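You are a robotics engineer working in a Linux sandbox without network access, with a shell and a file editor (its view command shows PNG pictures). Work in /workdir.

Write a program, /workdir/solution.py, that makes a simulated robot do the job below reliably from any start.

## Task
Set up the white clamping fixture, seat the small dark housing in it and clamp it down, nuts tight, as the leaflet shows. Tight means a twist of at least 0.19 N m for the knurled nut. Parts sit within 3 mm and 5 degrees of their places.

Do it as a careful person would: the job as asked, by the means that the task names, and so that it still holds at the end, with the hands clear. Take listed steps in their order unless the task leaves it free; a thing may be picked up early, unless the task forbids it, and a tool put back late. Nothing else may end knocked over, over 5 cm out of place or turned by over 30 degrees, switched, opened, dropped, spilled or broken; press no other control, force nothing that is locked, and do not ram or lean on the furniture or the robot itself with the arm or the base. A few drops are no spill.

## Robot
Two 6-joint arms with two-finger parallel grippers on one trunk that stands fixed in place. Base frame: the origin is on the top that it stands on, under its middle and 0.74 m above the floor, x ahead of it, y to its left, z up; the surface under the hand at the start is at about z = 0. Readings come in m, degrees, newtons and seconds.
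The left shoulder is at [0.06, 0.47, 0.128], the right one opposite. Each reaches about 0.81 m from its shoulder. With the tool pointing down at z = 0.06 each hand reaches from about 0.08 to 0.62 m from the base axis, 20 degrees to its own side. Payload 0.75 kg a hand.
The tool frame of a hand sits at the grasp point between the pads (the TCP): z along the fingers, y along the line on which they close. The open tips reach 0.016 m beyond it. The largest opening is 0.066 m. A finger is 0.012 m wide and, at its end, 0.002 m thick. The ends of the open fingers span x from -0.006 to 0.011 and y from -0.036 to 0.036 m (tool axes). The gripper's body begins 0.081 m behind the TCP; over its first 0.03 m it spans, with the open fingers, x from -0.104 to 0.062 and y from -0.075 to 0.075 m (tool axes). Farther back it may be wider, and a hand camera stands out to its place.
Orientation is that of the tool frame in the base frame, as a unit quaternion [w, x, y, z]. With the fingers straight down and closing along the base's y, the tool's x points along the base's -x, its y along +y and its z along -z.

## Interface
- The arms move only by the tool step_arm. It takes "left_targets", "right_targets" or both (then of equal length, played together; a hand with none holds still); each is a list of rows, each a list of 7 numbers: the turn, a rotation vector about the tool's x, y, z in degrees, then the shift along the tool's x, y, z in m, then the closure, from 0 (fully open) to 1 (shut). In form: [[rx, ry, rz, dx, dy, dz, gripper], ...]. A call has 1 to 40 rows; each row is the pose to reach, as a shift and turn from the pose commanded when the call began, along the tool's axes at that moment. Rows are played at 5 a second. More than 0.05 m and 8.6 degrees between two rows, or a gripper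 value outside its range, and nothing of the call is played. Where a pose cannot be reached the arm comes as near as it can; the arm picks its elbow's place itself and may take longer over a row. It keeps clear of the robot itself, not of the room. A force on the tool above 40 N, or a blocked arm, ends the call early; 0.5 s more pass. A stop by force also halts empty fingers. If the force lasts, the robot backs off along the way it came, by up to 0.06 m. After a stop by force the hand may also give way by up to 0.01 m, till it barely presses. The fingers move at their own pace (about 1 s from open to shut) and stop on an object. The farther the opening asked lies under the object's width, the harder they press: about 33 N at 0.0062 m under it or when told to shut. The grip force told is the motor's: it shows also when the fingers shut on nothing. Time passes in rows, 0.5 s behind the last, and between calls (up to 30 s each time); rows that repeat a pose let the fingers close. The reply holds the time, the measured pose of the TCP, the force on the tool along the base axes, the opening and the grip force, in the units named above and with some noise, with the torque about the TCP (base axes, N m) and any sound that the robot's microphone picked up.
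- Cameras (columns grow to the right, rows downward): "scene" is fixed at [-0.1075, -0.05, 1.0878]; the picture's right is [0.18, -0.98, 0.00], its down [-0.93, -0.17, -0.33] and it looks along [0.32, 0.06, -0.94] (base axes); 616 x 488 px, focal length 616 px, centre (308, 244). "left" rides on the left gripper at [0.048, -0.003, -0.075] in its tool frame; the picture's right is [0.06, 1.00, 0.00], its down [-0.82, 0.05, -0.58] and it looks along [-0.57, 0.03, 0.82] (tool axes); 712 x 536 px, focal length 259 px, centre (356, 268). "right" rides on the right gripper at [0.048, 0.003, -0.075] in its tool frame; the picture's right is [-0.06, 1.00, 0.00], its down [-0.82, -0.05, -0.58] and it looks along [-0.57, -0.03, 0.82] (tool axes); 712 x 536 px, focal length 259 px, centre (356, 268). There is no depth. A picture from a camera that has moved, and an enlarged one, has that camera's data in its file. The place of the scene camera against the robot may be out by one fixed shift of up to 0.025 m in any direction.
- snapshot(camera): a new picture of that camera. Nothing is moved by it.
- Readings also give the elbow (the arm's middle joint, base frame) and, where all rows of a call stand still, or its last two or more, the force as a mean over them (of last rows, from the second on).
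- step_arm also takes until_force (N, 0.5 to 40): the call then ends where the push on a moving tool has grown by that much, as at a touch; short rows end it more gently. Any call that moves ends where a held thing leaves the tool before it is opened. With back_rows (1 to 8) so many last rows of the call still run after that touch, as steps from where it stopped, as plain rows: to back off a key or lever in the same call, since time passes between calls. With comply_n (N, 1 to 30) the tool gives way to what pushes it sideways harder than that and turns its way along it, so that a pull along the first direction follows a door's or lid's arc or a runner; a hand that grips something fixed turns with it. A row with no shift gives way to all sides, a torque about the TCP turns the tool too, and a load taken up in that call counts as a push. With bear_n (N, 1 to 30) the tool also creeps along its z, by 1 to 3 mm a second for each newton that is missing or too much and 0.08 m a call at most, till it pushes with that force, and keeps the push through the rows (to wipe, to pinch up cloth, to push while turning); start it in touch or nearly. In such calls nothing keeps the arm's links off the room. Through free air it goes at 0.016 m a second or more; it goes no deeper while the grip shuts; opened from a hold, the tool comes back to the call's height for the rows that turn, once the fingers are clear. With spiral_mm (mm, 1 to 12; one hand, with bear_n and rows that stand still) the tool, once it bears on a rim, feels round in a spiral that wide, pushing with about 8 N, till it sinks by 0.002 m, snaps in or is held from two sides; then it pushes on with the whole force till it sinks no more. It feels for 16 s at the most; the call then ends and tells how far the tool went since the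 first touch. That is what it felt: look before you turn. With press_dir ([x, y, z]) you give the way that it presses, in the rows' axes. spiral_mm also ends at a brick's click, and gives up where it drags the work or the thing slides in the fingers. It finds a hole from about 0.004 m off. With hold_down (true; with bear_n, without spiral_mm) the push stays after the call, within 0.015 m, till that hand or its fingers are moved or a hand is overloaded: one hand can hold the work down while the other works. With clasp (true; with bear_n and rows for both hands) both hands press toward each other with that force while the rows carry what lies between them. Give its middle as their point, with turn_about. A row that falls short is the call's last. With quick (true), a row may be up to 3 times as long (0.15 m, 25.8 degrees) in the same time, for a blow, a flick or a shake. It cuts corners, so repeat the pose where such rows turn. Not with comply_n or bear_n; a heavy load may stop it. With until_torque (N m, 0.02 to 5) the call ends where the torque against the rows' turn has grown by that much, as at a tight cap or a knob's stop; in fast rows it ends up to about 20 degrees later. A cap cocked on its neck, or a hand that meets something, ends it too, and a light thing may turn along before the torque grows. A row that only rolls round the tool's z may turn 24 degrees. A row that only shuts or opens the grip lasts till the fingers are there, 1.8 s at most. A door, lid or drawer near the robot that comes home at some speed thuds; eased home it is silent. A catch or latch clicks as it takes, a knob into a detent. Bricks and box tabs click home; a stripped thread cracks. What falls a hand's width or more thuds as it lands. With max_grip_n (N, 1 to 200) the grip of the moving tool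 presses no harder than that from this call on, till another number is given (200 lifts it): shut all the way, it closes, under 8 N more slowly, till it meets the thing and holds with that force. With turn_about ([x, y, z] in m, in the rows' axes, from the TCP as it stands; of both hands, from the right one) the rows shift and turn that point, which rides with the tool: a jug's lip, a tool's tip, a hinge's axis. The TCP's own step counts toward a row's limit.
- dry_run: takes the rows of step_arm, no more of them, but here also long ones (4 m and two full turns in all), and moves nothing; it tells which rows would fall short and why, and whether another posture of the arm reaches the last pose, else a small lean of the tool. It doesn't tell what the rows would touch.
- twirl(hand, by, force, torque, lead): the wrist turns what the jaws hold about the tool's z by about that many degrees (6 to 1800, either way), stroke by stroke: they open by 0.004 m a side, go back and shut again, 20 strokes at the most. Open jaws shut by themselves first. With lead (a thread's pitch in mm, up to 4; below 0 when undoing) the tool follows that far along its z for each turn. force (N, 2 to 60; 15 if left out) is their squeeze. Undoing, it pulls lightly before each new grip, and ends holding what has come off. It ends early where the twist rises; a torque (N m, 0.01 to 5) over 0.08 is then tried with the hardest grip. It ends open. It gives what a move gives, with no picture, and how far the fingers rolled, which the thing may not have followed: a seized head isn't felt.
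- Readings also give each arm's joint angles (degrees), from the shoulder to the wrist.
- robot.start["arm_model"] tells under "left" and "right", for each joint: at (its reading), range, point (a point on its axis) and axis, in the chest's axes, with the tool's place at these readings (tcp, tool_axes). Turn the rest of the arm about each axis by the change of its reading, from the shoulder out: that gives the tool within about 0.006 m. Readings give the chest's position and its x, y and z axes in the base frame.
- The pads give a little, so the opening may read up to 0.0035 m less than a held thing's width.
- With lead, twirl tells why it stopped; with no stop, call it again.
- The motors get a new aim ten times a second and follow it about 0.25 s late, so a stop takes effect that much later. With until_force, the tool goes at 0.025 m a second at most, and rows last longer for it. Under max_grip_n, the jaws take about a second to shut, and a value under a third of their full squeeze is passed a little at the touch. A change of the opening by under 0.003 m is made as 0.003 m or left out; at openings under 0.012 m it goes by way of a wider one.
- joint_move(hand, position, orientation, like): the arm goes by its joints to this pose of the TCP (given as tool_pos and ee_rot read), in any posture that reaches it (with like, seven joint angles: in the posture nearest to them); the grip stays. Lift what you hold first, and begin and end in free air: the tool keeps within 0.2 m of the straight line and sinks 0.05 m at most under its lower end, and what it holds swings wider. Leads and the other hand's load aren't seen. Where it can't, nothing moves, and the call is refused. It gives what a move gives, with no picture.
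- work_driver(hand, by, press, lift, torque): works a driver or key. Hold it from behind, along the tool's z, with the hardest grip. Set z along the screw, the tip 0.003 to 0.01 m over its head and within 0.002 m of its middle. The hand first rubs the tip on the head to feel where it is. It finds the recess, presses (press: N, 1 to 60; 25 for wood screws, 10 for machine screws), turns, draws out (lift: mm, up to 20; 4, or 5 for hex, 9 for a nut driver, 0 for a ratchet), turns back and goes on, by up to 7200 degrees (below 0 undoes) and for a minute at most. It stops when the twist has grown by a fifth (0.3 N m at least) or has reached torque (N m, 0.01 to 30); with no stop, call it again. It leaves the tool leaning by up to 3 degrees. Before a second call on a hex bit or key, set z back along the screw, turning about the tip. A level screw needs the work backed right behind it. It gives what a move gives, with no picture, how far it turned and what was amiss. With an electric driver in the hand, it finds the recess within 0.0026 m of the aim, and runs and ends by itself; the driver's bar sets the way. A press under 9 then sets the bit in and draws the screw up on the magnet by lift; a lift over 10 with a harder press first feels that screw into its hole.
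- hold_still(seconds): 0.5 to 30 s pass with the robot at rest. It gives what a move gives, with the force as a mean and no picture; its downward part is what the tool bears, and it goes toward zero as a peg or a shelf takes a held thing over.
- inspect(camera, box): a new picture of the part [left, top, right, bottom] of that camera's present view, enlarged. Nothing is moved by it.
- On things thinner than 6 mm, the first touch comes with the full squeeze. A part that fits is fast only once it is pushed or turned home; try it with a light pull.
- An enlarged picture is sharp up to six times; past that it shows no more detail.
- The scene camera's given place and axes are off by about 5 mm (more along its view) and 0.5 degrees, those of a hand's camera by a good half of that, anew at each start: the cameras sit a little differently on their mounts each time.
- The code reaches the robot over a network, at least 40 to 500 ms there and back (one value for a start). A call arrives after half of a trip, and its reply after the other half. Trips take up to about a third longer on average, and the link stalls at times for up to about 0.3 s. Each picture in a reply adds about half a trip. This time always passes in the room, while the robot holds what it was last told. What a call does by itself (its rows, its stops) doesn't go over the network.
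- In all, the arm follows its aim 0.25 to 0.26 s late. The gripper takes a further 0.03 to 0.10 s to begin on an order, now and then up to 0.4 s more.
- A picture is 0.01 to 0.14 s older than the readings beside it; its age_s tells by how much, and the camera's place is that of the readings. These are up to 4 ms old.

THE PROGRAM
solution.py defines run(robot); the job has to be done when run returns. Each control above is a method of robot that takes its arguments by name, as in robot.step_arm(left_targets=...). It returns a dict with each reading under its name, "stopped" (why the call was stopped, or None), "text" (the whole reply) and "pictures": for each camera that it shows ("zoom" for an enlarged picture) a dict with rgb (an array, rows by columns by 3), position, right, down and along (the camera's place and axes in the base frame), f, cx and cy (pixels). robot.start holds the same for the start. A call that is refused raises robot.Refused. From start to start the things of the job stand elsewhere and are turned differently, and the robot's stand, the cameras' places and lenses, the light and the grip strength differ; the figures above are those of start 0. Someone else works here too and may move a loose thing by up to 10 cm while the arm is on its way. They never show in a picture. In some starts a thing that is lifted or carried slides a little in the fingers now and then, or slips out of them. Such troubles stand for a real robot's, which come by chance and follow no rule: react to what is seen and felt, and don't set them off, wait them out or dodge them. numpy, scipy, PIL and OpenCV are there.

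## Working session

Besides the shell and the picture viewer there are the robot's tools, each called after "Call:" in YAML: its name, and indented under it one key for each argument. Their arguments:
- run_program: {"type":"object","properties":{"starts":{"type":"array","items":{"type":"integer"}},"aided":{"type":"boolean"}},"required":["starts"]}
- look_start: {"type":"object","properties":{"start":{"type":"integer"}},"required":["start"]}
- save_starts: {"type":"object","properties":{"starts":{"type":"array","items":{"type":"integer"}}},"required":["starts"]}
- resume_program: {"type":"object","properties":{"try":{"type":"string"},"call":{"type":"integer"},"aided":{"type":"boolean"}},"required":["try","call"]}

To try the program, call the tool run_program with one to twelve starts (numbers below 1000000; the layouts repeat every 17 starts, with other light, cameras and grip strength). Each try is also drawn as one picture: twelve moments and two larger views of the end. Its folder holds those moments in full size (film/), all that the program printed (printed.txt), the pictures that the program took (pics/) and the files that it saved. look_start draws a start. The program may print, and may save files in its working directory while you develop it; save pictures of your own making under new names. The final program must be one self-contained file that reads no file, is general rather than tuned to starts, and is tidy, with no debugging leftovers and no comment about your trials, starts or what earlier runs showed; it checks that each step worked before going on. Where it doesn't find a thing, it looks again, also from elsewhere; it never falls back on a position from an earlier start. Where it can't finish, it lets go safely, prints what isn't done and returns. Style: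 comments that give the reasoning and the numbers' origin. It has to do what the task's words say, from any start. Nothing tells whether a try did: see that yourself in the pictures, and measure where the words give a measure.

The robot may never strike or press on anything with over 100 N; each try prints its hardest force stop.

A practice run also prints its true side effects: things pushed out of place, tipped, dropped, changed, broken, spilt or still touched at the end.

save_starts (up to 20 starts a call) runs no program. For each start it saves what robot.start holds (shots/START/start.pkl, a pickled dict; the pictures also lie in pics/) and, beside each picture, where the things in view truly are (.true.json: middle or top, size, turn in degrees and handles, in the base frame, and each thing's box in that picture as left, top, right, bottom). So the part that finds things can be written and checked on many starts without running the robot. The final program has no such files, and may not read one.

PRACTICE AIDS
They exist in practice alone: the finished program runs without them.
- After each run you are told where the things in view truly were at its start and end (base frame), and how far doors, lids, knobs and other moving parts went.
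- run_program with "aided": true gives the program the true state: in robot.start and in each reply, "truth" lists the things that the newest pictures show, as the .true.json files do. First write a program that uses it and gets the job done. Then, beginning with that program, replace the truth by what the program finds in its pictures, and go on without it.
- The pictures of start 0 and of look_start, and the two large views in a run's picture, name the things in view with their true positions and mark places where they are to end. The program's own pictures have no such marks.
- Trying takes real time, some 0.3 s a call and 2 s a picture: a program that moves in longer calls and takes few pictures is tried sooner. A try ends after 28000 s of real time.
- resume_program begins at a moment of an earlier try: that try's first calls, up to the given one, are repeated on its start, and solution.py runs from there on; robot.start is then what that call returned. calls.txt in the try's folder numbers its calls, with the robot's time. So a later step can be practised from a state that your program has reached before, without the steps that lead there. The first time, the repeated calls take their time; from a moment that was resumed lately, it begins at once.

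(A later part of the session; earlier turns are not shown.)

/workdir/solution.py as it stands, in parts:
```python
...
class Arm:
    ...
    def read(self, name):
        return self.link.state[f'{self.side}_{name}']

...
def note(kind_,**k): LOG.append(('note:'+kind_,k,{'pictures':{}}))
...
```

```bash
cd /workdir; cat src/g_bench.py; cat src/h_plan.py
```

```text
# ---------------------------------------------------------------- what is known of the work place

class Bench:
    """Keeps the places of the fixture and the parts, takes the pictures and calibrates the arms by them."""

    def __init__(self, link):
        self.link = link
        self.arms = [Arm(link, side) for side in ('left', 'right')]
        self.mats = {name: mat_chroma(picture) for name, picture in link.robot.start['pictures'].items()}
        self.scene_lens = link.robot.start['pictures']['scene']
        self.scene_pose = camera_pose(self.scene_lens)
        self.fixture = None
        self.leaflet = pose(p=(0.12, 0.12, 0))  # in the fixture's frame
        self.sightings = []  # of the fixture: arm, joint readings, pose in the camera's frame, weight
        self.loose, self.placed = [], []
        self.mistaken = []  # finds that a close look did not bear out
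        self.upset = False  # something has gone wrong, so a part may have toppled

    def things(self, without=()):
        """Shape and pose of all that stands on the bench."""
        fixed = [(STAND, pose())]
        if self.fixture is not None:
            fixed += [(FIXTURE, self.fixture), (STATION, self.fixture), (LEAFLET, self.fixture @ self.leaflet)]
        return fixed + [(part.kind.shape, part.T) for part in self.loose + self.placed if part not in without and part.held is None]

    def to_come(self):
        """The housing in its seat, which will stand in the hands' way more than any other part."""
        return [(HOUSING.shape, self.fixture @ seat.T) for seat in SEATS if seat.kind is HOUSING]

    def ground(self):
        return Relief([(FIXTURE, self.fixture), (STATION, self.fixture), (LEAFLET, self.fixture @ self.leaflet)])

    def spare(self, kind):
        """The loose parts of a kind, no more of them than there are."""
        missing = kind.count - sum(part.kind is kind for part in self.placed)
        return sorted((part for part in self.loose if part.kind is kind), key=lambda part: (part.doubts, -part.score))[:missing]

    def lacking(self, kinds):
        return [kind for kind in kinds
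                if sum(part.kind is kind and not part.doubts for part in self.spare(kind) + self.placed) < kind.count]

    # -- pictures

    def look(self, arm, point=None, width=None):
        """A picture from the hand; with a point, enlarged to show this width round it."""
        T = arm.tool() @ arm.camera_on_tool()
        window = None if point is None else View(arm.lens, T).window(point, width)
        view = View(self.link.picture(arm.side, window), T, self.mats[arm.side])
        view.ignore(finger_shape(arm.gap), arm.tool(), view.pixels_for([0.7], place(arm.tool()))[0])
        note('view', side=arm.side, q=arm.joints(), gap=arm.gap, T=T, tool=arm.tool())  # DEV
        return view

    def overview(self, point=None, width=None):
        window = None if point is None else View(self.scene_lens, self.scene_pose).window(point, width)
        view = View(self.link.picture('scene', window), self.scene_pose, self.mats['scene'])
        note('view', side='scene', T=self.scene_pose)  # DEV
        return view

    def survey(self):
        """Finds fixture and leaflet with the scene camera, and corrects that camera's place by the fixture.

        The arms stood elsewhere at the start, so the picture from then may show what they hide now.
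        """
        self.scene_pose = camera_pose(self.scene_lens)
        views = self.overview(), View(self.scene_lens, self.scene_pose, self.mats['scene'])
        fit = best_of(find_fixture(view, self.fixture) for view in views)
        note('survey', support=fit.support, T=fit.T)  # DEV
        # Other white things confirm up to 45 % of its outline. Where the hands have found it, a glimpse will do.
        if fit.support > (0.55 if self.fixture is None else 0.3):
            self.fixture = on_mat(fit.T) if self.fixture is None else self.fixture
            self.scene_pose = views[0].T = views[1].T = self.fixture @ inverse(fit.T) @ self.scene_pose
        if self.fixture is not None:
            leaflet = best_of(find_leaflet(view, self.fixture) for view in views)
            if leaflet.support > 0.4:  # an arm may hide half of it
                self.leaflet = inverse(self.fixture) @ leaflet.T

    def take_stock(self, view, kinds):
        """Adds the loose parts that a picture shows. The big, plain ones come first and then hide their lookalikes."""
        ground = self.ground()
        for shape, T in [(STAND, pose()), (LEAFLET, self.fixture @ self.leaflet)] + [(part.kind.shape, part.T) for part in self.placed]:
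            view.ignore(shape, T)
        view.ignore(BOLTS, self.fixture, view.pixels_for([4], place(self.fixture))[0])
        for kind in (HOUSING, PAD, SADDLE, BAR, PACKING, CUP, NUT, WASHER):
            for part in find_parts(view, kind, ground, self.upset) if kind in kinds else []:
                if (apply(inverse(self.fixture), place(part.T))[1] > NEXT_STATION * MM and part.T[0, 3] > BENCH_EDGE * MM
                        and ground.height(place(part.T)) < LOW):
                    self.add(part)
            for part in self.spare(kind):
                if kind is HOUSING:
                    view.ignore(kind.shape, part.T, view.pixels_for([6], place(part.T))[0])

    def add(self, part):
        """Of two finds in one place the surer one stays."""
        part.doubts = sum(other.kind is part.kind and apart(other.T, part.T) < 0.012 for other in self.mistaken)
        part.score *= 0.5 ** part.doubts
        if all(part.score > other.score for other in self.rivals(part)):
            self.settle(part)

    def rivals(self, part):
        return [other for other in self.loose if apart(part.T, other.T) < (part.kind.width + other.kind.width) / 2 * 0.8
                + 0.015 * (part.kind is other.kind and not part.kind.round)]

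    def settle(self, part):
        """Takes a find for true, instead of any other in its place."""
        rivals = self.rivals(part)
        self.loose = [other for other in self.loose if other not in rivals] + [part]

    def doubt(self, part):
        """Forgets a find. Should it turn up again in the same place, others are tried first."""
        self.loose.remove(part)
        self.mistaken.append(part)

    def fit_fixture(self, view, spread=(0.3 * DEG,) * 3 + (2 * MM,) * 3, reaches=(8, 5, 3, 2, 2)):
        for part in self.placed + self.spare(HOUSING):
            view.ignore(part.kind.shape, part.T)
        return fit_shape(FIXTURE, view, self.fixture, spread, reaches)

    # -- calibration

    def measure_fingers(self, arm):
        """Where the camera really sits, from the two open fingertips in an enlarged picture."""
        tips = np.array([(3.5 * MM, side * arm.gap / 2, 16 * MM) for side in (1, -1)])
        view = self.look(arm, apply(arm.tool(), tips.mean(0)), 0.075)
        view.T = arm.mount
        view.blind[:] = 1
        for pixel, depth in zip(*view.project(tips)):
            cv2.circle(view.blind, tuple(map(int, pixel)), int(16 * MM * view.f / depth), 0, -1)
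        fingers = finger_shape(arm.gap)
        fits = [fit_shape(fingers, view, pose(p=shift * MM), [0.1 * DEG] * 3 + [3 * MM] * 3, (24, 16, 10, 5, 3, 2), pose())
                for shift in box([0], (-3, 0, 3), (-4, 0, 4))]
        fit = best_of(fits)
        note('fingers', side=arm.side, T=fit.T, support=fit.support)  # DEV
        if fit.support > 0.7:
            arm.tips_seen = apply(inverse(arm.mount) @ fit.T, TIP)
        return fit.support > 0.7

    def sight(self, arm, view, fit):
        """Adds a sighting of the fixture. Besides the fit's own error, each joint is taken to be off by 0.05 degrees."""
        q = arm.joints()
        play = arm.jacobian(q, apply(inverse(arm.tool(q)), place(fit.T))) * 0.05 * DEG
        covariance = np.linalg.inv(fit.information + np.eye(6)) + play @ play.T
        self.sightings.append((arm, q, inverse(view.T) @ fit.T, np.linalg.cholesky(np.linalg.inv(covariance)).T))

    def calibrate(self):
        """Fits both arms' calibration, and the fixture's place on the bench, to all sightings."""
        def split(x):
            return dict(zip(self.arms, x[3:].reshape(2, -1))), pose(rot(Z, x[2]), (x[0], x[1], 0))

        def errors(x):
            calibrations, fixture = split(x)
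            result = [(x[:3] - first[:3]) / spread[:3], x[3:] / spread[3:]]
            for arm, calibration in calibrations.items():
                camera = arm.camera_on_tool(calibration)
                if arm.tips_seen is not None:
                    result.append((apply(camera, arm.tips_seen) - TIP) / (0.3 * MM))
                own = [sighting[1:] for sighting in self.sightings if sighting[0] is arm]
                if own:
                    q, seen, weight = map(np.array, zip(*own))
                    result.append(weight @ difference(arm.tool(q, calibration) @ camera @ seen, fixture)[..., None])
            return np.concatenate([part.ravel() for part in result])

        first = np.r_[self.fixture[:2, 3], heading(self.fixture), *[arm.calibration for arm in self.arms]]
        spread = np.r_[0.02, 0.02, 2 * DEG, Arm.SPREAD, Arm.SPREAD]
        solution = least_squares(errors, first, x_scale=spread, loss='soft_l1', f_scale=2, max_nfev=12, ftol=1e-4)
        calibrations, fixture = split(solution.x)
        change, self.fixture = fixture @ inverse(self.fixture), fixture
        self.scene_pose = change @ self.scene_pose
        for part in self.loose + self.placed:
            part.T = change @ part.T
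        for arm, calibration in calibrations.items():
            arm.calibration = calibration
        note('cal', x=solution.x, cost=solution.cost, n=len(self.sightings))  # DEV


# ---------------------------------------------------------------- choosing hand, grip and posture
# Every choice gets a cost: about 1 for something awkward, infinite for what can't be done.

LEANS = np.array([0, 3, 6, 9, 13, 18, 24, 30, 37, 44, -3, -6, -9, -13, -18, -24, -30, -37, -44]) * DEG
TIP_CORNERS = np.array([(-1.5, 0, 16), (8.5, 0, 16)]) * MM
CAMERA = np.array([48, 0, -75]) * MM
LOOK_BACK = 0.045  # the hand looks at a part from this far behind its grip
SIGHT = unit(TIP + LOOK_BACK * Z - CAMERA)  # the camera's line of sight to it then, in the tool's axes
LET_GO = 9 * MM  # by how much the fingers open to let go
RELAY = 2.5  # the cost of putting a part down on the mat to take it anew


def grips(kind):
    """The ways to hold a part, as poses of the tool in its frame. The tool may lean about the fingers' line."""
    leans = LEANS[np.abs(LEANS) < 20 * DEG] if kind is HOUSING else LEANS
    R = pointing_down(0, leans)
    corners = R @ TIP_CORNERS.T
    lower = TIP_CORNERS[corners[:, 2].argmin(1)]
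    # A far leaning finger grips with its lower corner.
    middle = np.array([2.5, 0, 16]) * MM
    touch = (R @ (middle + 0.6 * np.clip(np.abs(leans) / (20 * DEG) - 0.5, 0, 1)[:, None] * (lower - middle))[..., None])[..., 0]
    poses = pose(R, np.c_[-touch[:, :2], kind.tips - corners[:, 2].min(1)])
    if kind is HOUSING:
        # It is wider than the hand opens, so it is taken by its wall, where the fingers' line passes over its middle.
        # The fingers follow the wall's slope; else the housing would swing by that much as it is lifted.
        sites = [pose(rot(Z, yaw * DEG), np.r_[site, 0] * MM) @ turned(pose(rot(Z, turn)), rot(X, slope * DEG), 0.112 * Z)
                 for site, yaw, slope in (((16.5, 37.7), -25.3, -11.5), ((16.5, -38), 26.5, 7.5)) for turn in (0, np.pi)]
        return np.concatenate([site @ poses for site in sites])
    return poses


def slant(tools):
    """How far the fingers are from pointing straight down."""
    return np.pi - tilt(tools)


def effort(arm, relief, tools, shifts, gap):
    """The cost of each tool pose, and of the same poses shifted: for joints near their ends and for little room."""
    q = arm.solve(np.stack([shifted(tools, shift) for shift in shifts], -3))
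    ease = arm.ease(q).min(-1)
    cost = np.where(ease < 0, np.inf, 2 * (1 - np.minimum(ease, 1)) ** 2)
    able = np.isfinite(cost)
    if able.any():
        room = relief.room(arm, q[able].reshape(-1, 6), gap).reshape(-1, len(shifts)).min(1)
        cost[able] += np.where(room < 0, np.inf, np.interp(room, Relief.MARGINS, (3, 1.5, 0.7, 0.3, 0.1, 0)))
    return cost + 0.1 * np.abs(q[..., 0, 5] - arm.joints()[5])


def picks(arm, relief, part):
    """Tool poses that grip the part, and their costs: a row for each of its grips."""
    (kind, T), roll = part.stance(), 0
    if kind in STRAPS and tilt(T) > 14 * DEG:
        # A strap that leans far or lies on its side is taken across its width as seen from above.
        roll = np.arctan2(T[2, 1], T[2, 2])
        corners = apply(T, kind.shape.corners)
        T = pose(rot(Z, heading(T)), np.r_[(corners.min(0) + corners.max(0))[:2] / 2, corners[:, 2].min()])
    ways, extra = [pose()], [0]
    if kind in STRAPS:
        # Rolling the hand sideways helps with its reach, and gets a finger under a leaning strap. One that stands
        # on edge is held high up, so that it can be tipped over its lower edge.
        best, high = (0, 7 * MM - kind.tips) if abs(roll) > 60 * DEG else (np.clip(0.6 * roll, -20 * DEG, 20 * DEG), 0)
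        choices = list(itertools.product(np.array([0, 7, -7, 14, -14, 21, -21, 28, -28]) * DEG, (0, 2.5 * MM)))
        ways = [raised(turned(pose(), rot(X, angle), kind.tips * Z), lift + max(high, (kind.width / 2 + 3 * MM) * abs(np.sin(angle))))
                for angle, lift in choices]
        extra = [((angle - best) / (12 * DEG)) ** 2 + lift / (2 * MM) for angle, lift in choices]
    ways, extra = (np.array(ways)[:, None] @ kind.turns).reshape(-1, 4, 4), np.repeat(extra, len(kind.turns))
    # In a tight spot the hand may come down off the part's middle, along it or across it; and between a round part's turns.
    alongs = np.array([0, 1, -1]) * min(0.22 * kind.width, 8 * MM) if kind.round else (0, 0.014, -0.014, 0.026, -0.026) if kind in STRAPS else [0]
    offsets = itertools.product((0, 5 * DEG, -5 * DEG) if kind.round else [0], alongs, [0] if kind is HOUSING else (0, 3.5 * MM, -3.5 * MM))
    all_tools, costs = [], []
    for turn, along, across in offsets:
        tools = T @ pose(rot(Z, turn)) @ ways @ shifted(grips(kind), (along, across, 0))[:, None]
        cost = effort(arm, relief, tools, (0, -LOOK_BACK * tools[..., :3, 2]), kind.gap)
        for R in part.failed_grips:
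            cost = cost + 1.5 * ((axes(tools) * R).sum((-1, -2)) > 1 + 2 * np.cos(20 * DEG))
        if kind is not part.kind:
            # The hand leans over the toppled part's top, so that it can stand it up by leaning the other way.
            cost = cost + (slant(inverse(part.T) @ tools) / (22 * DEG)) ** 2
        grazing = np.clip(np.arccos(-(axes(tools) @ SIGHT)[..., 2]) / (10 * DEG) - 4.5, 0, None)
        all_tools.append(tools)
        costs.append(cost + extra + (slant(tools) / (30 * DEG)) ** 2 + grazing ** 2 + abs(along) / 0.014 + abs(across) / 0.0035)
        if costs[0].min() < 2 or arm.ease(arm.solve(tools)).max() < 0 or kind.round and across < 0 and np.isfinite(np.min(costs)):
            break
    return np.concatenate(all_tools, 1), np.concatenate(costs, 1)


def placings(arm, relief, seat, fixture, held):
    """Tool poses that have the part in its seat, and their costs: a row for each way that it may lie in the hand."""
    kind = seat.kind
    tools = fixture @ seat.T @ kind.turns @ inverse(held)[:, None]
    cost = effort(arm, relief, tools, np.outer(np.linspace(seat.release, seat.hover, 3), Z), min(kind.width + 8 * MM, arm.OPENING))
    sideways = 0 if kind is HOUSING else np.abs(tools[..., 2, 1]) / np.sin(8 * DEG)
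    # A small part's distance from the camera is hard to tell. Seen aslant, that shows as an error to the side;
    # and a nut that is seen end-on can't be told from one that stands a few mm higher.
    aslant = np.arccos(-held[:, :3, 2] @ unit(TIP - 0.008 * Z - CAMERA))[:, None] / DEG
    awkward = np.abs(aslant - np.clip(aslant, *{WASHER: (0, 33), NUT: (22, 36)}.get(kind, (0, 180)))) / 6
    return tools, cost + (slant(tools) / (18 * DEG)) ** 2 + sideways ** 2 + awkward ** 2


def round_stud(bench, nut, z, arms):
    """Of these arms the best, and its most upright pose with the fingertips at this level round a nut's stud."""
    relief, middle, options = Relief(bench.things(without=[nut])), np.r_[nut.T[:2, 3], z + 0.008], []
    for arm in arms:
        R = pointing_down(np.arctan2(*(middle - arm.shoulder)[1::-1]), np.arange(0, 25) * DEG)
        tools = pose(R, middle - 0.008 * R[..., 2])
        options.append((arm, *cheapest(tools, effort(arm, relief, tools, [0], NUT.gap) + (slant(tools) / (5 * DEG)) ** 2)))
    arm, T, cost = min(options, key=lambda option: option[2])
    if not np.isfinite(cost):
        raise Trouble('no hand gets at a nut from above')
    return arm, T


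def cheapest(tools, cost):
    index = np.unravel_index(cost.argmin(), cost.shape)
    return tools[index], cost[index]


def choose(bench, seat):
    """The arm and the part for a seat, what each of its grips costs later on, and which arm seats such a part best."""
    relief, held = Relief(bench.things()), inverse(grips(seat.kind))
    later = {arm: placings(arm, relief, seat, bench.fixture, held)[1].min(1) for arm in bench.arms}
    seater = min(bench.arms, key=lambda arm: later[arm].min())
    options = []
    for part in bench.spare(seat.kind):
        relief = Relief(bench.things(without=[part]))
        for arm in bench.arms:
            onward = np.minimum(later[arm], later[seater].min() + RELAY)
            cost = (picks(arm, relief, part)[1].min(1) + onward).min() + 10 * (arm is part.handed_over_by) + 6 * part.doubts
            options.append((cost, arm, part, onward))
    cost, arm, part, onward = min(options, key=lambda option: option[0], default=(np.inf,) * 4)
    if not np.isfinite(cost):
        for part in bench.spare(seat.kind):
            bench.doubt(part)
        raise Trouble(f'no way to bring a {seat.kind.name} to its place')
    return arm, part, onward, seater, later[seater]


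def hemmed_in(bench):
    """Of the parts that come after the housing, those that will be much harder to get at once it is seated."""
    housing, found = bench.spare(HOUSING), []
    for part in [part for kind in (BAR, WASHER, NUT) for part in bench.spare(kind) if apart(part.T, bench.fixture) < 0.22]:
        now = Relief(bench.things(without=[part]))
        then = Relief(bench.things(without=[part] + housing) + bench.to_come())
        cost, arm = min(((picks(arm, now, part)[1].min(), arm) for arm in bench.arms), key=lambda option: option[0])
        if min(picks(arm, then, part)[1].min() for arm in bench.arms) > cost + RELAY:
            found.append((arm, part))
    return found


def lowest_points(arm):
    """What may meet the mat as a part is put down, in the tool's frame: its corners, the opened fingertips and,
    with 5 mm to spare, the ends of the fingers' rail."""
    tips = [TIP_CORNERS + side * (arm.gap + LET_GO) / 2 * Y for side in (1, -1)]
    return np.vstack([apply(arm.part.held, arm.part.kind.shape.corners), *tips, box((-20, 33), (-80, 80), [-70]) * MM])


def resting_place(bench, arm, taker, onward=0):
    """A tool pose that stands the held part on free mat, where the taker can get at it with a grip that suits it later on."""
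    part, relief, later = arm.part, Relief(bench.things()), Relief(bench.things() + bench.to_come())
    kind = part.kind
    spots = box(np.arange(0.08, 0.5, 0.01), np.arange(-0.42, 0.43, 0.01), [0])
    from_any, from_tall = (cv2.distanceTransform((later.maps[0] <= level).astype(np.uint8), cv2.DIST_L2, 5)[tuple(later.cells(spots).T)]
                           * later.CELL for level in (0, LOW - 0.01))
    free = np.minimum(from_any - (kind.foot + kind.width / 2) / 2, from_tall - kind.size / 2)
    crowded = np.where(free < 0.006, np.inf, 2 * np.clip(1 - free / 0.04, 0, 1) ** 2 + np.clip(1.5 - from_tall / 0.08, 0, 1) ** 2)
    rough = crowded + length(spots - place(part.T))
    for hand in (arm, taker):
        outward = np.arctan2(*(spots - hand.shoulder)[:, 1::-1].T)
        rough += np.clip(1.5 - hand.ease(hand.solve(pose(pointing_down(outward), spots + 0.06 * Z))), 0, None)

    # A part that lies aslant in the hand needn't be set down level: from under its tipping angle it falls on its base.
    # One that was upside down only gets as far as its side. If all else fails, it is put down as it hangs from an upright hand.
    rolls = np.unique(np.linspace(-1, 1, 7) * {PACKING: 50, BAR: 40, SADDLE: 24, NUT: 24, CUP: 12}.get(kind, 0) * DEG)
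    side = -np.sign(part.held[2, 1]) if kind in INVERTED and part.held[2, 2] > 0.5 else 0
    yaws = pose(rot(Z, np.arange(0, 360, 15) * DEG))
    tools = yaws @ np.vstack([pose(rot(X, rolls + side * np.pi / 2)) @ inverse(part.held), [pose(pointing_down(0))]])[:, None]
    tools = shifted(tools, -place(tools @ part.held))
    tools = raised(tools, -apply(tools, lowest_points(arm))[..., 2].min(-1))
    drop = apply(tools @ part.held, kind.shape.corners)[..., 2].min(-1)
    extra = np.r_[(rolls / (25 * DEG)) ** 2, 30][:, None] + (tools[..., 2, 1] / np.sin(25 * DEG)) ** 2 + (drop / 0.005) ** 2
    takes = yaws[:1 if kind.round else None, None, None] @ kind.turns[:, None] @ grips(kind)
    footprint = kind.shape.skin[kind.shape.skin[:, 2] < LOW] * (1, 1, 0)
    options = []
    while len(options) < 8 and np.isfinite(rough.min()):
        best = rough.argmin()
        spot, cost = spots[best], crowded[best] + length(spots[best] - place(part.T))
        rough[length(spots - spot) < 0.015] = np.inf
        under = later.maps[3][tuple(np.moveaxis(later.cells(apply(yaws, footprint) + spot), -1, 0))]  # with 6 mm to spare
        there = shifted(tools, spot)
        cost = cost + np.where(under.any(1), np.inf, 0) + extra + effort(arm, relief, there, (0, 0.03 * Z, -0.03 * there[..., :3, 2]), arm.gap + LET_GO)
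        if np.isfinite(cost.min()):
            taking = effort(taker, later, shifted(takes, spot), (0, 0.03 * Z), kind.gap) + (slant(takes) / (30 * DEG)) ** 2
            options.append(cheapest(there, cost + (taking + np.minimum(onward, 2 * RELAY)).min((1, 2))))
            options = [option for option in options if np.isfinite(option[1])]
    if not options:
        raise Trouble(f'no place to put the {kind.name} down')
    return min(options, key=lambda option: option[1])[0]


def viewpoint(bench, point, distance, unlike=None):
    """An arm, and a pose from which its camera has the point just in front of the fingertips; if need be, from a new side."""
    relief = Relief(bench.things())
    tools = shifted(WASHER.turns @ grips(WASHER)[:, None] @ pose(p=-distance * Z), point)
    cost = (slant(tools) / (20 * DEG)) ** 2 + (0 if unlike is None else 2 * np.cos(heading(tools) - heading(unlike)))
    options = [(arm, *cheapest(tools, cost + effort(arm, relief, tools, [0], arm.OPENING))) for arm in bench.arms]
    arm, T, cost = min(options, key=lambda option: option[2])
    return (arm, T) if np.isfinite(cost) else (None, None)
```

```bash
cd /workdir; sed -n 1,270p src/i_job.py
```

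```text
# ---------------------------------------------------------------- the job

class Job:
    def __init__(self, robot):
        self.link = Link(robot)
        self.bench = Bench(self.link)
        self.parked = set()
        self.seated = {}
        self.lost_near = None
        self.rounds = 0  # of tightening
        self.steps = [('find the fixture and the parts', 'get_ready')]
        for seat in SEATS:
            if seat.kind is HOUSING:
                self.steps.append(('make room round the housing', 'clear_the_way'))
            self.steps.append((f'put on a {seat.kind.name}', 'screw_on' if seat.kind is NUT else 'fill', seat))
        self.steps += [('tighten the nuts', 'tighten'), ('take the hands away', 'withdraw')]

    # -- moving

    def checked(self, arm, stopped):
        """Raises Trouble if a move was cut short or the part in the hand is gone."""
        if arm.part is not None and (arm.gap < 0.3 * min(arm.part.kind.width, 0.012) or 'left the' in (stopped or '')):
            part, arm.part = arm.part, None
            self.bench.loose.remove(part)
            self.lost_near = place(arm.tool()) * (1, 1, 0)
            raise Slip(f'the {part.kind.name} slipped out of the hand ({stopped})')
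        if stopped:
            raise Trouble(f'the {arm.side} arm stopped: {stopped}')

    def line(self, arm, T, step=0.02, **options):
        self.checked(arm, arm.line(T, step, **options))

    def travel(self, arm, T, gap=None):
        """Takes the tool to a pose by a free way. Only one arm is out at a time; the other waits beside its foot."""
        for other in self.bench.arms:
            if other is not arm and self.parked:
                self.park(other)
        self.parked.discard(arm)
        arm.renew_aim()
        self.checked(arm, arm.follow(Relief(self.bench.things()).route(arm, arm.within(arm.solve(T))), gap=gap))

    def park(self, arm):
        if arm not in self.parked:
            arm.renew_aim()
            T = pose(pointing_down(arm.outward * 10 * DEG), (0.28, arm.outward * 0.52, 0.28))
            self.checked(arm, arm.follow(Relief(self.bench.things()).route(arm, arm.solve(T))))
            self.parked.add(arm)

    # -- getting to know the bench

    def get_ready(self):
        bench = self.bench
        for arm in bench.arms:
            self.park(arm)
            bench.measure_fingers(arm)
        bench.fixture, bench.loose = None, []
        if not bench.upset:
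            bench.survey()
        hidden = bench.fixture is None
        if hidden:
            self.look_for_fixture()
        for arm in bench.arms:
            self.calibrate(arm)
        if hidden:
            self.withdraw()
            bench.survey()
        self.search(KINDS)
        note('stock', parts=[(p.kind.name, p.T, p.score) for p in bench.loose], fixture=bench.fixture)  # DEV

    def look_for_fixture(self):
        """With the hands, from higher up than anything stands on the bench. Seen in part, it may fit the wrong way round."""
        best = Fit(pose())
        for side, arm in itertools.product((0.18, 0.06, 0.3), self.bench.arms):
            self.travel(arm, pose(pointing_down(0), (0.28, arm.outward * side, 0.3)))
            fit = find_fixture(self.bench.look(arm))
            note('survey', support=fit.support, T=fit.T)  # DEV
            best = best_of([best, fit]) if fit.points > 150 else best
            if best.support > 0.85:
                break
        if best.support < 0.65:
            raise Trouble('the fixture is not to be seen')
        self.bench.fixture = on_mat(best.T)

    def calibrate(self, arm):
        """Looks at the fixture from six quite different postures, and learns from that where the hand truly is."""
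        bench, good = self.bench, 0
        # Turn of the waist from the fixture, how far short of it and how high the wrist is, and the camera's yaw.
        for side, short, height, yaw in ((0, 0.04, 0.5, 0), (-16, 0.03, 0.43, 10), (0, 0.2, 0.4, -50),
                                         (16, 0.02, 0.44, -90), (-6, 0.03, 0.43, -160), (4, 0.02, 0.46, 45)):
            middle = apply(bench.fixture, 0.05 * Z)
            way = (middle - arm.shoulder) * (1, 1, 0)
            radius = min(length(way), np.sqrt(0.6 ** 2 - (height - arm.shoulder[2]) ** 2)) - short
            wrist = (arm.shoulder + radius * rot(Z, side * arm.outward * DEG) @ unit(way)) * (1, 1, 0) + height * Z
            R = pointing(middle - wrist, heading(bench.fixture) + yaw * arm.outward * DEG)
            T = pose(R, wrist + arm.HAND * R[:, 2])
            if Relief(bench.things()).room(arm, arm.within(arm.solve(T))[None], arm.gap)[0] < 0.015:
                continue
            self.travel(arm, T)
            view = bench.look(arm)
            fit = bench.fit_fixture(view, [3 * DEG] * 3 + [0.02] * 3, (24, 16, 12, 8, 5, 3, 2))
            if fit.support < 0.65 or not good:
                fit = best_of([fit, find_fixture(view, bench.fixture)])
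            if fit.support > 0.6 and fit.points > 150:
                bench.sight(arm, view, fit)
                bench.calibrate()
                good += 1
        if good < 3:
            raise Trouble(f'the {arm.side} hand does not see the fixture')

    def search(self, kinds):
        """Looks for the missing parts of these kinds: with the scene camera, then with the hands from place to place."""
        bench, near, self.lost_near = self.bench, self.lost_near, None
        for arm in bench.arms:
            self.park(arm)
        for point in box((0.12, 0.42), (-0.42, -0.14, 0.14, 0.42), [0]):
            bench.take_stock(bench.overview(point, 0.42), kinds)
        # First where the robot's head, the studs and the housing hide most from the scene camera.
        places = np.vstack([box([0.1], (0.12, -0.12), [0]), apply(bench.fixture, box([0.11], (0.1, -0.2), [0])),
                            box((0.2, 0.42), (0.35, -0.35, 0.1, -0.1, 0.5, -0.5), [0]), box([0.03], (0.28, -0.28), [0])])
        if near is not None:
            places = np.vstack([near, places[length(places - near).argsort()]])
        for point in places:
            if not bench.lacking(kinds):
                break
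            arm, T = viewpoint(bench, point, 0.19)
            if arm is not None:
                self.travel(arm, T, arm.OPENING)
                bench.take_stock(bench.look(arm), bench.lacking(kinds))

    # -- handling a part

    def look_at_load(self, arm, anew=False):
        """Measures how the part lies in the hand; it may have turned as the fingers shut, or slid since."""
        part, tool = arm.part, arm.tool()
        kind, T = part.kind, tool @ part.held
        view = self.bench.look(arm, apply(T, kind.height * Z), min(1.15 * kind.size + 0.02, 0.17))
        # Between the pads it can turn about the fingers' line and slide along them, and little else.
        grip = apply(tool, TIP - 0.003 * Z)
        freedom = np.block([[axes(tool), np.zeros((3, 3))], [np.cross(axes(tool).T, place(T) - grip).T, axes(tool)]])
        freedom = freedom * np.r_[np.array([4, 6, 3]) * DEG, np.array([3, 0.5, 1.5]) * MM]
        spread = freedom @ freedom.T
        # Most likely it lies as it did. A wide search could take the edges of what is behind it for its own.
        fit = fit_shape(kind.shape, view, T, spread, view.pixels_for((1.2, 1, 0.8), place(T)))
        if anew or fit.support < 0.7:
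            fit = best_of([fit, fit_part(view, kind, [T], spread)])
        if fit.support < 0.75:
            changes = [(0, turn, 0, shift, 0, 0) for turn, shift in ((1.2, 0), (-1.2, 0), (3, 0), (-3, 0), (0, 1.3), (0, -1.3))]
            guesses = [nudged(T, freedom @ change) for change in np.array(changes)]
            if anew and kind is not HOUSING:
                roll = np.arctan2(part.held[1, 2], -part.held[2, 2])
                guesses += [turned(T, rot(tool[:3, 0], flat - roll), apply(T, kind.height / 2 * Z))
                            for flat in ([0] if abs(roll) < 14 * DEG else [0, roll / 2, np.sign(roll) * np.pi / 2])]
            fit = best_of([fit, fit_part(view, kind, guesses, spread)])
        note('load', kind=kind.name, before=part.held, after=inverse(tool) @ fit.T, support=fit.support, gap=arm.gap)  # DEV
        if fit.support > 0.35:
            part.held = inverse(tool) @ fit.T
        part.T = tool @ part.held
        return fit.support > 0.35

    def look_closely(self, arm, part):
        """Renews the pose of the part in front of the hand."""
        bench, kind = self.bench, part.kind
        stance, T = part.stance()
        view = bench.look(arm, apply(T, stance.height * Z), kind.size + 0.04)
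        found = [seen for seen in find_parts(view, kind, bench.ground(), bench.upset, True)
                 if length((seen.middle - part.middle)[:2]) < 0.025]
        if not found:
            rolled = [T @ pose(p=way * MM * Y) for way in (range(-16, 17, 4) if stance is LYING_CUP else [0])]
            fit = fit_part(view, stance, rolled, [0.02, 0.02, 0.1, 0.005, 0.005, 0.003])
            note('again', kind=stance.name, support=fit.support, moved=difference(fit.T, T))  # DEV
            if fit.support > max(stance.sure, 0.6) and not mistaken(view, fit.T, kind):
                found = [Part(kind, fit.T @ inverse(T) @ part.T)]
        if not found:
            bench.doubt(part)
            bench.take_stock(bench.look(arm), AMBER if kind in AMBER else [kind])
            self.lost_near = place(part.T) * (1, 1, 0) if bench.lacking([kind]) else None
            raise Trouble(f'the {kind.name} is not where it was seen')
        note('pick', kind=kind.name, before=part.T, after=found[0].T, tool=arm.tool())  # DEV
        part.T, part.doubts, part.score = found[0].T, 0, max(part.score, 1)
        bench.settle(part)

    def come_down(self, arm, z):
        """Lowers the fingertips to this level, and eases off if they press on what lies there."""
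        self.checked(arm, arm.lower(TIP, z, 1.2 * MM))
        for _ in range(3):
            if arm.read('contact_force')[2] > arm.BUMP:
                arm.line(raised(arm.tool(), 0.5 * MM), free=False)

    def pick(self, arm, part, onward):
        """onward: what each of the part's grips will cost later on."""
        bench = self.bench
        for attempt in range(3):
            kind = part.stance()[0]
            tools, cost = picks(arm, Relief(bench.things(without=[part])), part)
            T, cost = cheapest(tools, cost + onward[:, None])
            if not np.isfinite(cost):
                raise Trouble(f'the {arm.side} hand can not get at the {kind.name}')
            behind = T @ pose(p=-LOOK_BACK * Z)
            move = difference(behind, arm.tool())
            if attempt and length(move[3:]) < 0.015 and length(move[:3]) < 12 * DEG:
                break
            part.failed_grips.append(axes(T))  # till it has worked
            self.travel(arm, behind, arm.OPENING if kind is HOUSING else kind.gap)
            part.failed_grips.pop()
            self.look_closely(arm, part)
        part.failed_grips.append(axes(T))
        # Stop just over the part, correct, then go down.
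        over = kind.height - kind.tips + 3 * MM
        self.line(arm, raised(T, over), gap=kind.gap)
        arm.trim(raised(T, over), TIP, 0.7 * MM if kind.round else 1.2 * MM)
        # Heights are known to some 2 mm only. So for a thin part the tips aim lower, and stop on what it lies on.
        self.come_down(arm, apply(T, TIP)[2] - max(0, 6.5 * MM - (kind.height - kind.tips)))
        if apply(arm.tool(), TIP)[2] - apply(T, TIP)[2] > max(4 * MM, 0.6 * (kind.height - kind.tips)):
            raise Trouble(f'the fingers do not get down beside the {kind.name}')
        if arm.grip(kind.width - 4 * MM if kind is PAD else 0):
            arm.line(raised(arm.tool(), 1 * MM), free=False)
            arm.grip(kind.width - 4 * MM if kind is PAD else 0)
        note('grip', kind=kind.name, want=T, got=arm.tool(), gap=arm.gap, force=arm.read('grasp_force'), F=arm.read('contact_force'))  # DEV
        if not 0.3 * min(kind.width, 0.012) < arm.gap < kind.width + 5 * MM or arm.read('grasp_force') < 3:
            raise Trouble(f'the fingers shut to {arm.gap / MM:.0f} mm on the {kind.name}')
        part.failed_grips.pop()
        held = inverse(arm.tool()) @ part.T
        if part.kind.round:
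            held = held @ pose(rot(Z, np.arctan2(held[1, 1], held[1, 0])))  # its x is put along the fingers' line
        middle = apply(held, part.kind.height / 2 * Z if kind is not HOUSING else apply(inverse(part.T) @ T, TIP))
        arm.part, part.held = part, shifted(held, -middle[1] * Y)
        self.line(arm, raised(arm.tool(), 0.015), 0.008, free=False)
        self.line(arm, raised(arm.tool(), 0.03 if kind is HOUSING else 0.015))
        self.look_at_load(arm, anew=True)

    def let_go(self, arm, part, away):
        """Opens the fingers a little and shifts them away."""
        arm.part, part.T, part.held = None, arm.tool() @ part.held, None
        arm.grip(HOUSING.gap if part.kind is HOUSING else min(arm.gap + LET_GO, arm.OPENING))
        self.line(arm, shifted(arm.tool(), away), free=False)

    def put_down(self, arm, taker, onward=0):
        part, T = arm.part, resting_place(self.bench, arm, taker, onward)
        self.travel(arm, raised(T, 0.025))
        held = part.held
        self.look_at_load(arm)
        T = T @ held @ inverse(part.held)
        T = raised(T, -apply(T, lowest_points(arm))[:, 2].min())
        self.line(arm, raised(T, 0.008), 0.01)
        # From a rolled hand it would slide down the lower finger and tumble, so it is pressed on the mat first.
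        self.come_down(arm, apply(T, TIP)[2] - 6 * MM * abs(T[2, 1]))
        self.let_go(arm, part, -0.03 * T[:3, 2])  # along the fingers: one of them may be under the part
        part.T = on_mat(part.T) if tilt(part.T) < 60 * DEG else part.T
        part.handed_over_by, part.failed_grips = None if taker is arm else arm, []

    def aim_at(self, arm, seat, fixture):
        """The tool pose, nearest to the present one, that has the held part in its seat."""
        part, goal = arm.part, fixture @ seat.T
        turn = wrap(heading(arm.tool() @ part.held) - heading(goal), 2 * np.pi / len(seat.kind.turns))
        yaw = heading(arm.tool() @ part.held) - heading(goal) - (0 if seat.kind.round else turn)
        return goal @ pose(rot(Z, yaw)) @ inverse(part.held)

    def line_up(self, arm, seat, planned):
        """From the hover, brings the part to just over its entry. Returns the tool's pose for the seated part.

        Part and fixture are measured by the same camera from the same spot, so that the arm's errors cancel.
        """
        bench, part = self.bench, arm.part
        self.look_at_load(arm)
        view = bench.look(arm)
        view.ignore(part.kind.shape, part.T)
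        fit = bench.fit_fixture(view)
        fixture = fit.T if fit.support > 0.5 else bench.fixture
```

```bash
cd /workdir; sed -n 270,520p src/i_job.py; cat dev/harness.py
```

```text
        fixture = fit.T if fit.support > 0.5 else bench.fixture
        T = self.aim_at(arm, seat, fixture)
        note('aim', kind=part.kind.name, fixture=bench.fixture, local=fit.T, support=fit.support, points=fit.points, T=T)  # DEV
        room = Relief(bench.things()).room(arm, arm.solve(raised(T, np.array([seat.release, seat.entry]))), arm.gap)
        if length(difference(T, planned)[:2]) > (12 if room.min() > 0 else 2) * DEG:
            raise Trouble(f'the {part.kind.name} has turned in the fingers')
        if apart(T, arm.tool()) > 4 * MM:
            self.line(arm, raised(T, seat.hover))
        self.line(arm, raised(T, seat.entry + 4 * MM), 0.008)
        if part.kind is HOUSING:
            self.look_at_load(arm)
            T = self.aim_at(arm, seat, fixture)
        return T

    def feed_in(self, arm, seat, planned):
        """Takes the part from the hover down to where it is let go."""
        part, kind = arm.part, seat.kind
        for attempt in range(6):
            T = self.line_up(arm, seat, planned)
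            held = part.held

            def height():
                return (arm.tool() @ held)[2, 3] - (T @ held)[2, 3]

            # Later tries feel round the place, in case the pictures are misread in the same way each time.
            arm.trim(shifted(T, (attempt > 1) * 1.2 * MM * rot(Z, 1.6 * attempt) @ X), place(held), 0.5 * MM)
            # The arm is soft, about 1 N a mm: a part that is caught on the entry is pressed gently, and stays high.
            depth = max(seat.entry - 8 * MM, seat.release)
            self.checked(arm, arm.lower(place(held), (T @ held)[2, 3] + depth, 3 * MM))
            note('enter', kind=kind.name, short=height() - seat.inside, off=difference(arm.tool() @ held, T @ held), force=arm.read('contact_force'))  # DEV
            # Or it tips over in the fingers. The tilt of a round part is hard to measure.
            if height() < seat.inside and (kind is PAD or not self.look_at_load(arm) or tilt(part.T) < (20 if kind.round else 10) * DEG):
                break
            self.line(arm, raised(arm.tool(), seat.hover - height()), free=False)
        else:
            raise Trouble(f'the {kind.name} does not go in')
        part.held = held
        if depth > seat.release + 0.1 * MM:
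            self.line(arm, raised(T, seat.release), 0.012, free=False)
        note('seated', kind=kind.name, short=height() - seat.release, off=difference(arm.tool() @ part.held, T @ part.held), force=arm.read('contact_force'))  # DEV

    def insert(self, arm, seat, planned):
        part = arm.part
        self.travel(arm, raised(planned, seat.hover))
        try:
            self.feed_in(arm, seat, planned)
        except Slip:
            # It may well have fallen into its seat.
            self.bench.loose.append(part)
            self.lost_near = None
        clear = planned[2, 3] + min(seat.hover, seat.entry + 0.02) + 0.01
        self.let_go(arm, part, max(clear - arm.tool()[2, 3], 0.005) * Z)
        self.confirm(arm, part, seat)

    def is_at(self, arm, kind, goal):
        """Whether the hand sees a part at this pose on the fixture. The fixture, seen from the same spot, refines the calibration."""
        bench = self.bench
        arm.grip(arm.OPENING)
        view = bench.look(arm)
        fit = bench.fit_fixture(view)
        if fit.support > 0.6 and fit.points > 100:
            bench.sight(arm, view, fit)
            bench.calibrate()
        goal = bench.fixture @ goal
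        view = bench.look(arm, apply(goal, kind.height * Z), min(1.15 * kind.size + 0.02, 0.17))
        if kind is PAD:
            # Down in the cup its edge is in the shade, but its colour shows.
            share = np.average(view.colour('red'), weights=kind.shape.silhouette(view, goal) * (1 - view.blind) + 1e-6)
            note('pad', share=share)  # DEV
            return share > 0.2
        fit = fit_part(view, kind, [goal], [0.05, 0.05, 0.03, 0.001, 0.001, 0.004])
        note('confirm', kind=kind.name, support=fit.support, error=difference(fit.T, goal), points=fit.points)  # DEV
        return fit.support > 0.5

    def confirm(self, arm, part, seat):
        """Checks in a picture that the part is in its seat; if it is not seen there, once more from another side."""
        bench, kind = self.bench, seat.kind
        goal = raised(seat.T, THREAD_START - seat.T[2, 3]) if kind is NUT else seat.T
        part.T = bench.fixture @ goal
        bench.loose.remove(part)
        bench.placed.append(part)
        self.seated[seat] = part
        if not self.is_at(arm, kind, goal):
            arm, T = viewpoint(bench, apply(part.T, kind.height * Z), max(0.05, 0.2 - part.T[2, 3]), unlike=arm.tool())
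            if arm is not None:
                self.travel(arm, T, arm.OPENING)
            if arm is None or not self.is_at(arm, kind, goal):
                self.write_off(seat)

    def write_off(self, seat):
        part = self.seated.pop(seat)
        self.bench.placed.remove(part)
        self.lost_near = place(part.T) * (1, 1, 0)
        raise Trouble(f'the {part.kind.name} is not in its place')

    def fill(self, seat):
        """Brings one part to its seat, by way of the mat if no single grip does for both ends."""
        bench, kind = self.bench, seat.kind
        for _ in range(7):
            if seat in self.seated:
                return
            if self.lost_near is not None or all(part.doubts for part in bench.spare(kind)):
                self.search([kind])
            arm, part, onward, seater, later = choose(bench, seat)
            self.pick(arm, part, onward)
            T, cost = cheapest(*placings(arm, Relief(bench.things()), seat, bench.fixture, part.held[None]))
            note('plan', kind=kind.name, side=arm.side, cost=cost, relay=later.min() + RELAY, slant=slant(T))  # DEV
            if cost <= later.min() + RELAY + 0.5:
                return self.insert(arm, seat, T)
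            self.put_down(arm, seater, later)
        raise Trouble(f'no grip of the {kind.name} suits its place')

    def clear_the_way(self):
        for arm, part in hemmed_in(self.bench):
            self.pick(arm, part, np.zeros(len(grips(part.kind))))
            self.put_down(arm, arm)

    # -- nuts

    def wind(self, arm, seat, level, step):
        """Turns a nut down to this level, by this angle a row, or till it begins to bear.

        The wrist alone turns, stroke by stroke, while the nut slides down between the pads. (The robot's own twirl
        lets this soft arm sink with every stroke.) The turns, counted from the thread's start, tell the nut's
        height better than a picture from above.
        """
        nut, end = self.seated[seat], 160 * DEG
        while nut.T[2, 3] > level + 0.05 * MM and not nut.bears:
            self.checked(arm, arm.play([arm.aim] + [arm.spun(-end)] * 3, [NUT.gap] * 3 + [0]))
            if arm.gap < NUT.width / 2 and nut.T[2, 3] > THREAD_START - THREAD_LEAD:
                self.write_off(seat)
            self.check_nut_grip(arm)
            stroke = min(2 * np.pi * (nut.T[2, 3] - level) / THREAD_LEAD, 2 * end)
            stopped = arm.play(np.linspace(arm.aim, arm.spun(stroke - end), 2 + int(stroke / step))[1:], until_torque=0.18)
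            nut.T = raised(nut.T, -THREAD_LEAD * (arm.joints()[5] + end) / (2 * np.pi))
            note('stroke', z=nut.T[2, 3] / MM, tip=apply(arm.tool(), TIP * Z) / MM, slant=slant(arm.tool()) / DEG, gap=arm.gap / MM, F=arm.read('contact_force'), M=arm.twist, stopped=stopped and stopped[:30])  # DEV
            nut.bears = 'torque' in (stopped or '') and nut.T[2, 3] < seat.T[2, 3] + 4 * MM
            self.checked(arm, None if nut.bears else stopped)

    def check_nut_grip(self, arm):
        if abs(arm.gap - NUT.width) > 5 * MM:
            raise Trouble(f'the fingers shut to {arm.gap / MM:.0f} mm on a nut')

    def draw_tight(self, arm, nut):
        """Turns a nut in small steps till it is tight. Returns how far it has given since it last was, or infinity.

        A stop on torque comes so late that the fingers would roll off a tight nut; so the twist is read at rest.
        The knurl grips best with the fingers turned as they were the last time.
        """
        before, nut.tight_at = nut.tight_at, None
        start = -50 * DEG if before is None else wrap(before, np.pi) - 8 * DEG
        self.checked(arm, arm.play([arm.aim, arm.spun(start - 10 * DEG), arm.spun(start), arm.spun(start)], NUT.gap))
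        friction = arm.twist
        self.checked(arm, arm.grip(0))
        self.check_nut_grip(arm)
        most, best = 0, start
        for spin in np.arange(start + 4 * DEG, min(start + 100 * DEG, 164 * DEG), 4 * DEG):
            self.checked(arm, arm.play([arm.spun(spin)] * 2))
            twist = arm.twist - friction
            most, best = max((most, best), (twist, spin))
            note('step', angle=(spin - start) / DEG, spin=(arm.joints()[5] - start) / DEG, twist=twist, friction=friction, gap=arm.gap / MM, F=arm.read('contact_force'), yaw=[t['yaw'] for t in self.link.state.get('truth', []) if 'nut' in t['name'] and length(t['centre'] - place(arm.tool())) < 0.03])  # DEV
            # 0.19 N m are asked for, and the reading is good to some 0.03. Where the twist falls again, the pads slip.
            if twist > 0.28 or most > max(0.24, twist + 0.09):
                nut.tight_at = best
                break
        return np.inf if before is None or nut.tight_at is None else best - start - 8 * DEG

    def turn_nut(self, seat, level, firmly):
        """Turns a nut down to this level; firmly: and draws it tight if it bears. Returns how far it gave then."""
        nut, angle = self.seated[seat], np.inf
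        arm, T = round_stud(self.bench, nut, THREAD_START - MM, self.bench.arms)
        _, above = round_stud(self.bench, nut, THREAD_START + NUT.height + 8 * MM, [arm])
        self.travel(arm, above, NUT.gap)
        arm.trim(above, TIP * Z, 1.2 * MM)
        self.line(arm, T, 0.008)
        arm.trim(T, 0.008 * Z, 0.7 * MM)
        self.wind(arm, seat, level, (10 if firmly else 23) * DEG)
        if firmly and nut.bears:
            angle = self.draw_tight(arm, nut)
        arm.grip(NUT.gap)
        self.checked(arm, arm.follow(arm.straight(pose(axes(above) @ rot(Z, arm.joints()[5] - arm.solve(above)[5]), place(above))), 0.015, free=False))
        note('nut', k=SEATS.index(seat) - 13, z=nut.T[2, 3] / MM, angle=angle / DEG, bears=nut.bears)  # DEV
        return angle

    def screw_on(self, seat):
        """Puts a nut on and runs it down to just over its washer."""
        self.fill(seat)
        self.turn_nut(seat, seat.T[2, 3] + MM, False)

    def tighten(self):
        """The bars rock on the housing, and the housing on its soft pad. So the nuts are drawn down crosswise,
        a millimetre a round, till none of them gives any more."""
        seats = [SEATS[k] for k in (-4, -1, -3, -2)]
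        while self.rounds < 9:
            given = [self.turn_nut(seat, seat.T[2, 3] - self.rounds * MM, True) for seat in seats]
            self.rounds += 1
            if max(given) < 14 * DEG:
                return
        raise Trouble('the nuts do not get tight')

    # -- the whole job

    def recover(self):
        """Frees the hands after a step has gone wrong."""
        for arm in self.bench.arms:
            if arm not in self.parked:
                if arm.part is None:
                    arm.grip(min(arm.gap + 0.012, arm.OPENING))
                arm.line(raised(arm.tool(), 0.03), free=False)
                if arm.part is not None:
                    self.put_down(arm, arm)

    def persist(self, step, *arguments, tries=8):
        for attempt in range(tries):
            try:
                if attempt:
                    self.recover()
                return step(*arguments)
            except Trouble as trouble:
                if attempt == tries - 1:
                    raise
                print(f'Trying again: {trouble}.')
                self.bench.upset = True

    def give_up(self, trouble):
        left = collections.Counter(step[0] for step in self.steps)
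        print(f'Giving up: {trouble}. Not done:', '; '.join(what + f' ({n} times)' * (n > 1) for what, n in left.items()) + '.')
        for step in (self.recover, self.withdraw):
            try:
                self.persist(step, tries=2)
            except Trouble as trouble:
                print(f'The hands are not clear: {trouble}.')

    def withdraw(self):
        for arm in self.bench.arms:
            self.park(arm)

    def work(self):
        while self.steps:
            checkpoint(self, self.steps[0][0])  # DEV
            _, step, *arguments = self.steps[0]
            self.persist(getattr(self, step), *arguments)
            self.steps.pop(0)


def run(robot):
    job = Job(robot)
    try:
        job.work()
    except Trouble as trouble:
        job.give_up(trouble)


# ---- dev harness (not part of the final program)
import pickle, time, traceback, io
LOG=[]
def note(kind_,**k): LOG.append(('note:'+kind_,k,{'pictures':{}}))
def _strip(r):
    r=dict(r); P={}
    for c,p in r.get('pictures',{}).items():
        p=dict(p); p['png']=cv2.imencode('.png',np.asarray(p.pop('rgb'))[:,:,::-1],[cv2.IMWRITE_PNG_COMPRESSION,1])[1]; P[c]=p
    r['pictures']=P; return r
_f=open('log.pk','wb')
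def _dump():
    while LOG: pickle.dump(LOG.pop(0),_f)
    _f.flush()
_call=Link.call
NCALL=[0]; FIRST=[True]
def _logged(self,name,**a):
    if NCALL[0]>1350: print('DEV: too many calls'); raise SystemExit
    if FIRST[0]: LOG.append(('start',{},_strip(self.robot.start))); FIRST[0]=False
    r=_call(self,name,**a); NCALL[0]+=1; s=_strip(r); s['n']=NCALL[0]; LOG.append((name,a,s)); _dump(); return r
Link.call=_logged
_print=print
def print(*a,**k): note('print',text=' '.join(map(str,a))); _print(f'[{NCALL[0]}]',*a,**k)
class _P(pickle.Pickler):
    def persistent_id(self,o):
        if isinstance(o,Kind): return ('kind',o.name)
        if isinstance(o,Seat): return ('seat',SEATS.index(o))
        if isinstance(o,Link): return ('link',0)
        if isinstance(o,type) and o.__name__ in ('Job','Bench','Arm','Part'): return ('class',o.__name__)
    def reducer_override(self,o):
        if type(o).__name__ in ('Job','Bench','Arm','Part'): return (object.__new__,(type(o),),o.__dict__)
        return NotImplemented
def checkpoint(job,tag):
    note('checkpoint',tag=tag,n=NCALL[0],left=len(job.steps))
    lens=[a.lens for a in job.bench.arms]+[job.bench.scene_lens]
    small=[dict(l,rgb=np.zeros(l['rgb'].shape,np.uint8)) for l in lens]
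    job.bench.arms[0].lens,job.bench.arms[1].lens,job.bench.scene_lens=small
    b=io.BytesIO(); _P(b).dump(job); import zlib; open(f'state_{NCALL[0]}.pz','wb').write(zlib.compress(b.getvalue()))
    job.bench.arms[0].lens,job.bench.arms[1].lens,job.bench.scene_lens=lens
def restore(robot,path):
    import zlib
    link=Link(robot); NCALL[0]=int(path.split('_')[-1][:-3])
    class U(pickle.Unpickler):
        def persistent_load(self,i):
            return {'kind':lambda:[k for k in KINDS if k.name==i[1]][0],'seat':lambda:SEATS[i[1]],'link':lambda:link,'class':lambda:globals()[i[1]]}[i[0]]()
    job=U(io.BytesIO(zlib.decompress(open(path,'rb').read()))).load()
    if 'left_tool_pos' not in link.state: link.call('hold_still',seconds=.5)
    return job
_run=run
def run(robot):
    t=time.process_time()
    try: _run(robot)
    except SystemExit: pass
    except Exception: print(traceback.format_exc()[-900:])
    note('end',cpu=time.process_time()-t); _dump()
```

```bash
cd /workdir; cat > dev/final.sh <<'EOF'
#!/bin/bash
cd /workdir; cat src/*.py | grep -v '# DEV$' > solution.py; python -c "import ast;ast.parse(open('solution.py').read())"; python -m pyflakes solution.py 2>/dev/null; wc solution.py; grep -n 'note(\|checkpoint\|DEV' solution.py
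EOF
chmod +x dev/final.sh; dev/final.sh; python -m pyflakes --version; cd dev; python show.py 034_start1026 180 220 pick grip load plan aim enter lower trim confirm seated print | cut -c1-260
```

```text
  2151  15399 116928 solution.py
180 confirm packing piece sup 0.84 err (-1.3,-1.6,-0.3)(0.7,-0.2,1.8) n 310
182 pick packing piece moved (-0.8,-0.0,0.2)(0.3,1.5,0.7) at (288,53,1) slant 8
184 pick packing piece moved (0.8,0.3,0.0)(-0.1,-0.2,-0.1) at (288,53,1) slant 6
185 trim (0.01)(-0.12,-0.26)
186 lower short=1.935 F=0.0
187 lower short=1.401 F=-0.3
188 lower short=1.012 F=4.1
189 grip packing piece off (0.0,0.3,0.1)(-0.1,1.4,0.7) gap 13.6 F 33.3 [0.9, -4.0, 2.5]
192 load packing piece change (3.5,1.3,-0.2)(0.8,-0.4,-1.2) sup 0.95 gap 13.6
192 plan packing piece right cost 1.9 relay 2.8 slant 8
194 load packing piece change (-0.0,0.2,-0.1)(0.1,0.0,-0.1) sup 0.95 gap 13.6
195 aim packing piece local (-0.0,0.1,0.0)(-0.8,-0.1,-0.2) sup 0.92 n 363
196 trim (-0.03)(-1.56,-1.01)
197 trim (0.04)(0.21,1.25)
198 trim (0.05)(0.35,1.06)
199 trim (0.04)(0.35,0.99)
200 trim (0.04)(0.36,0.91)
202 lower short=1.208 F=1.5
202 enter packing piece short -2.3 off (-1.6,1.4,0.0)(-0.5,0.8,77.2) F [-2.9, -3.6, 1.5]
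203 load packing piece change (1.2,-5.9,0.1)(-0.6,-0.2,-3.1) sup 0.88 gap 13.3
204 seated packing piece short 13.5 off (1.3,-1.5,-0.9)(9.2,-1.4,17.5) F [0.6, -4.6, 18.4]
209 confirm packing piece sup 0.08 err (0.5,0.8,4.5)(-0.4,1.4,-3.2) n 295
213 confirm packing piece sup 0.32 err (0.9,1.8,-2.7)(1.8,-1.5,2.7) n 320
213 print Trying again: the packing piece is not in its place.
python3.13: No module named pyflakes
```

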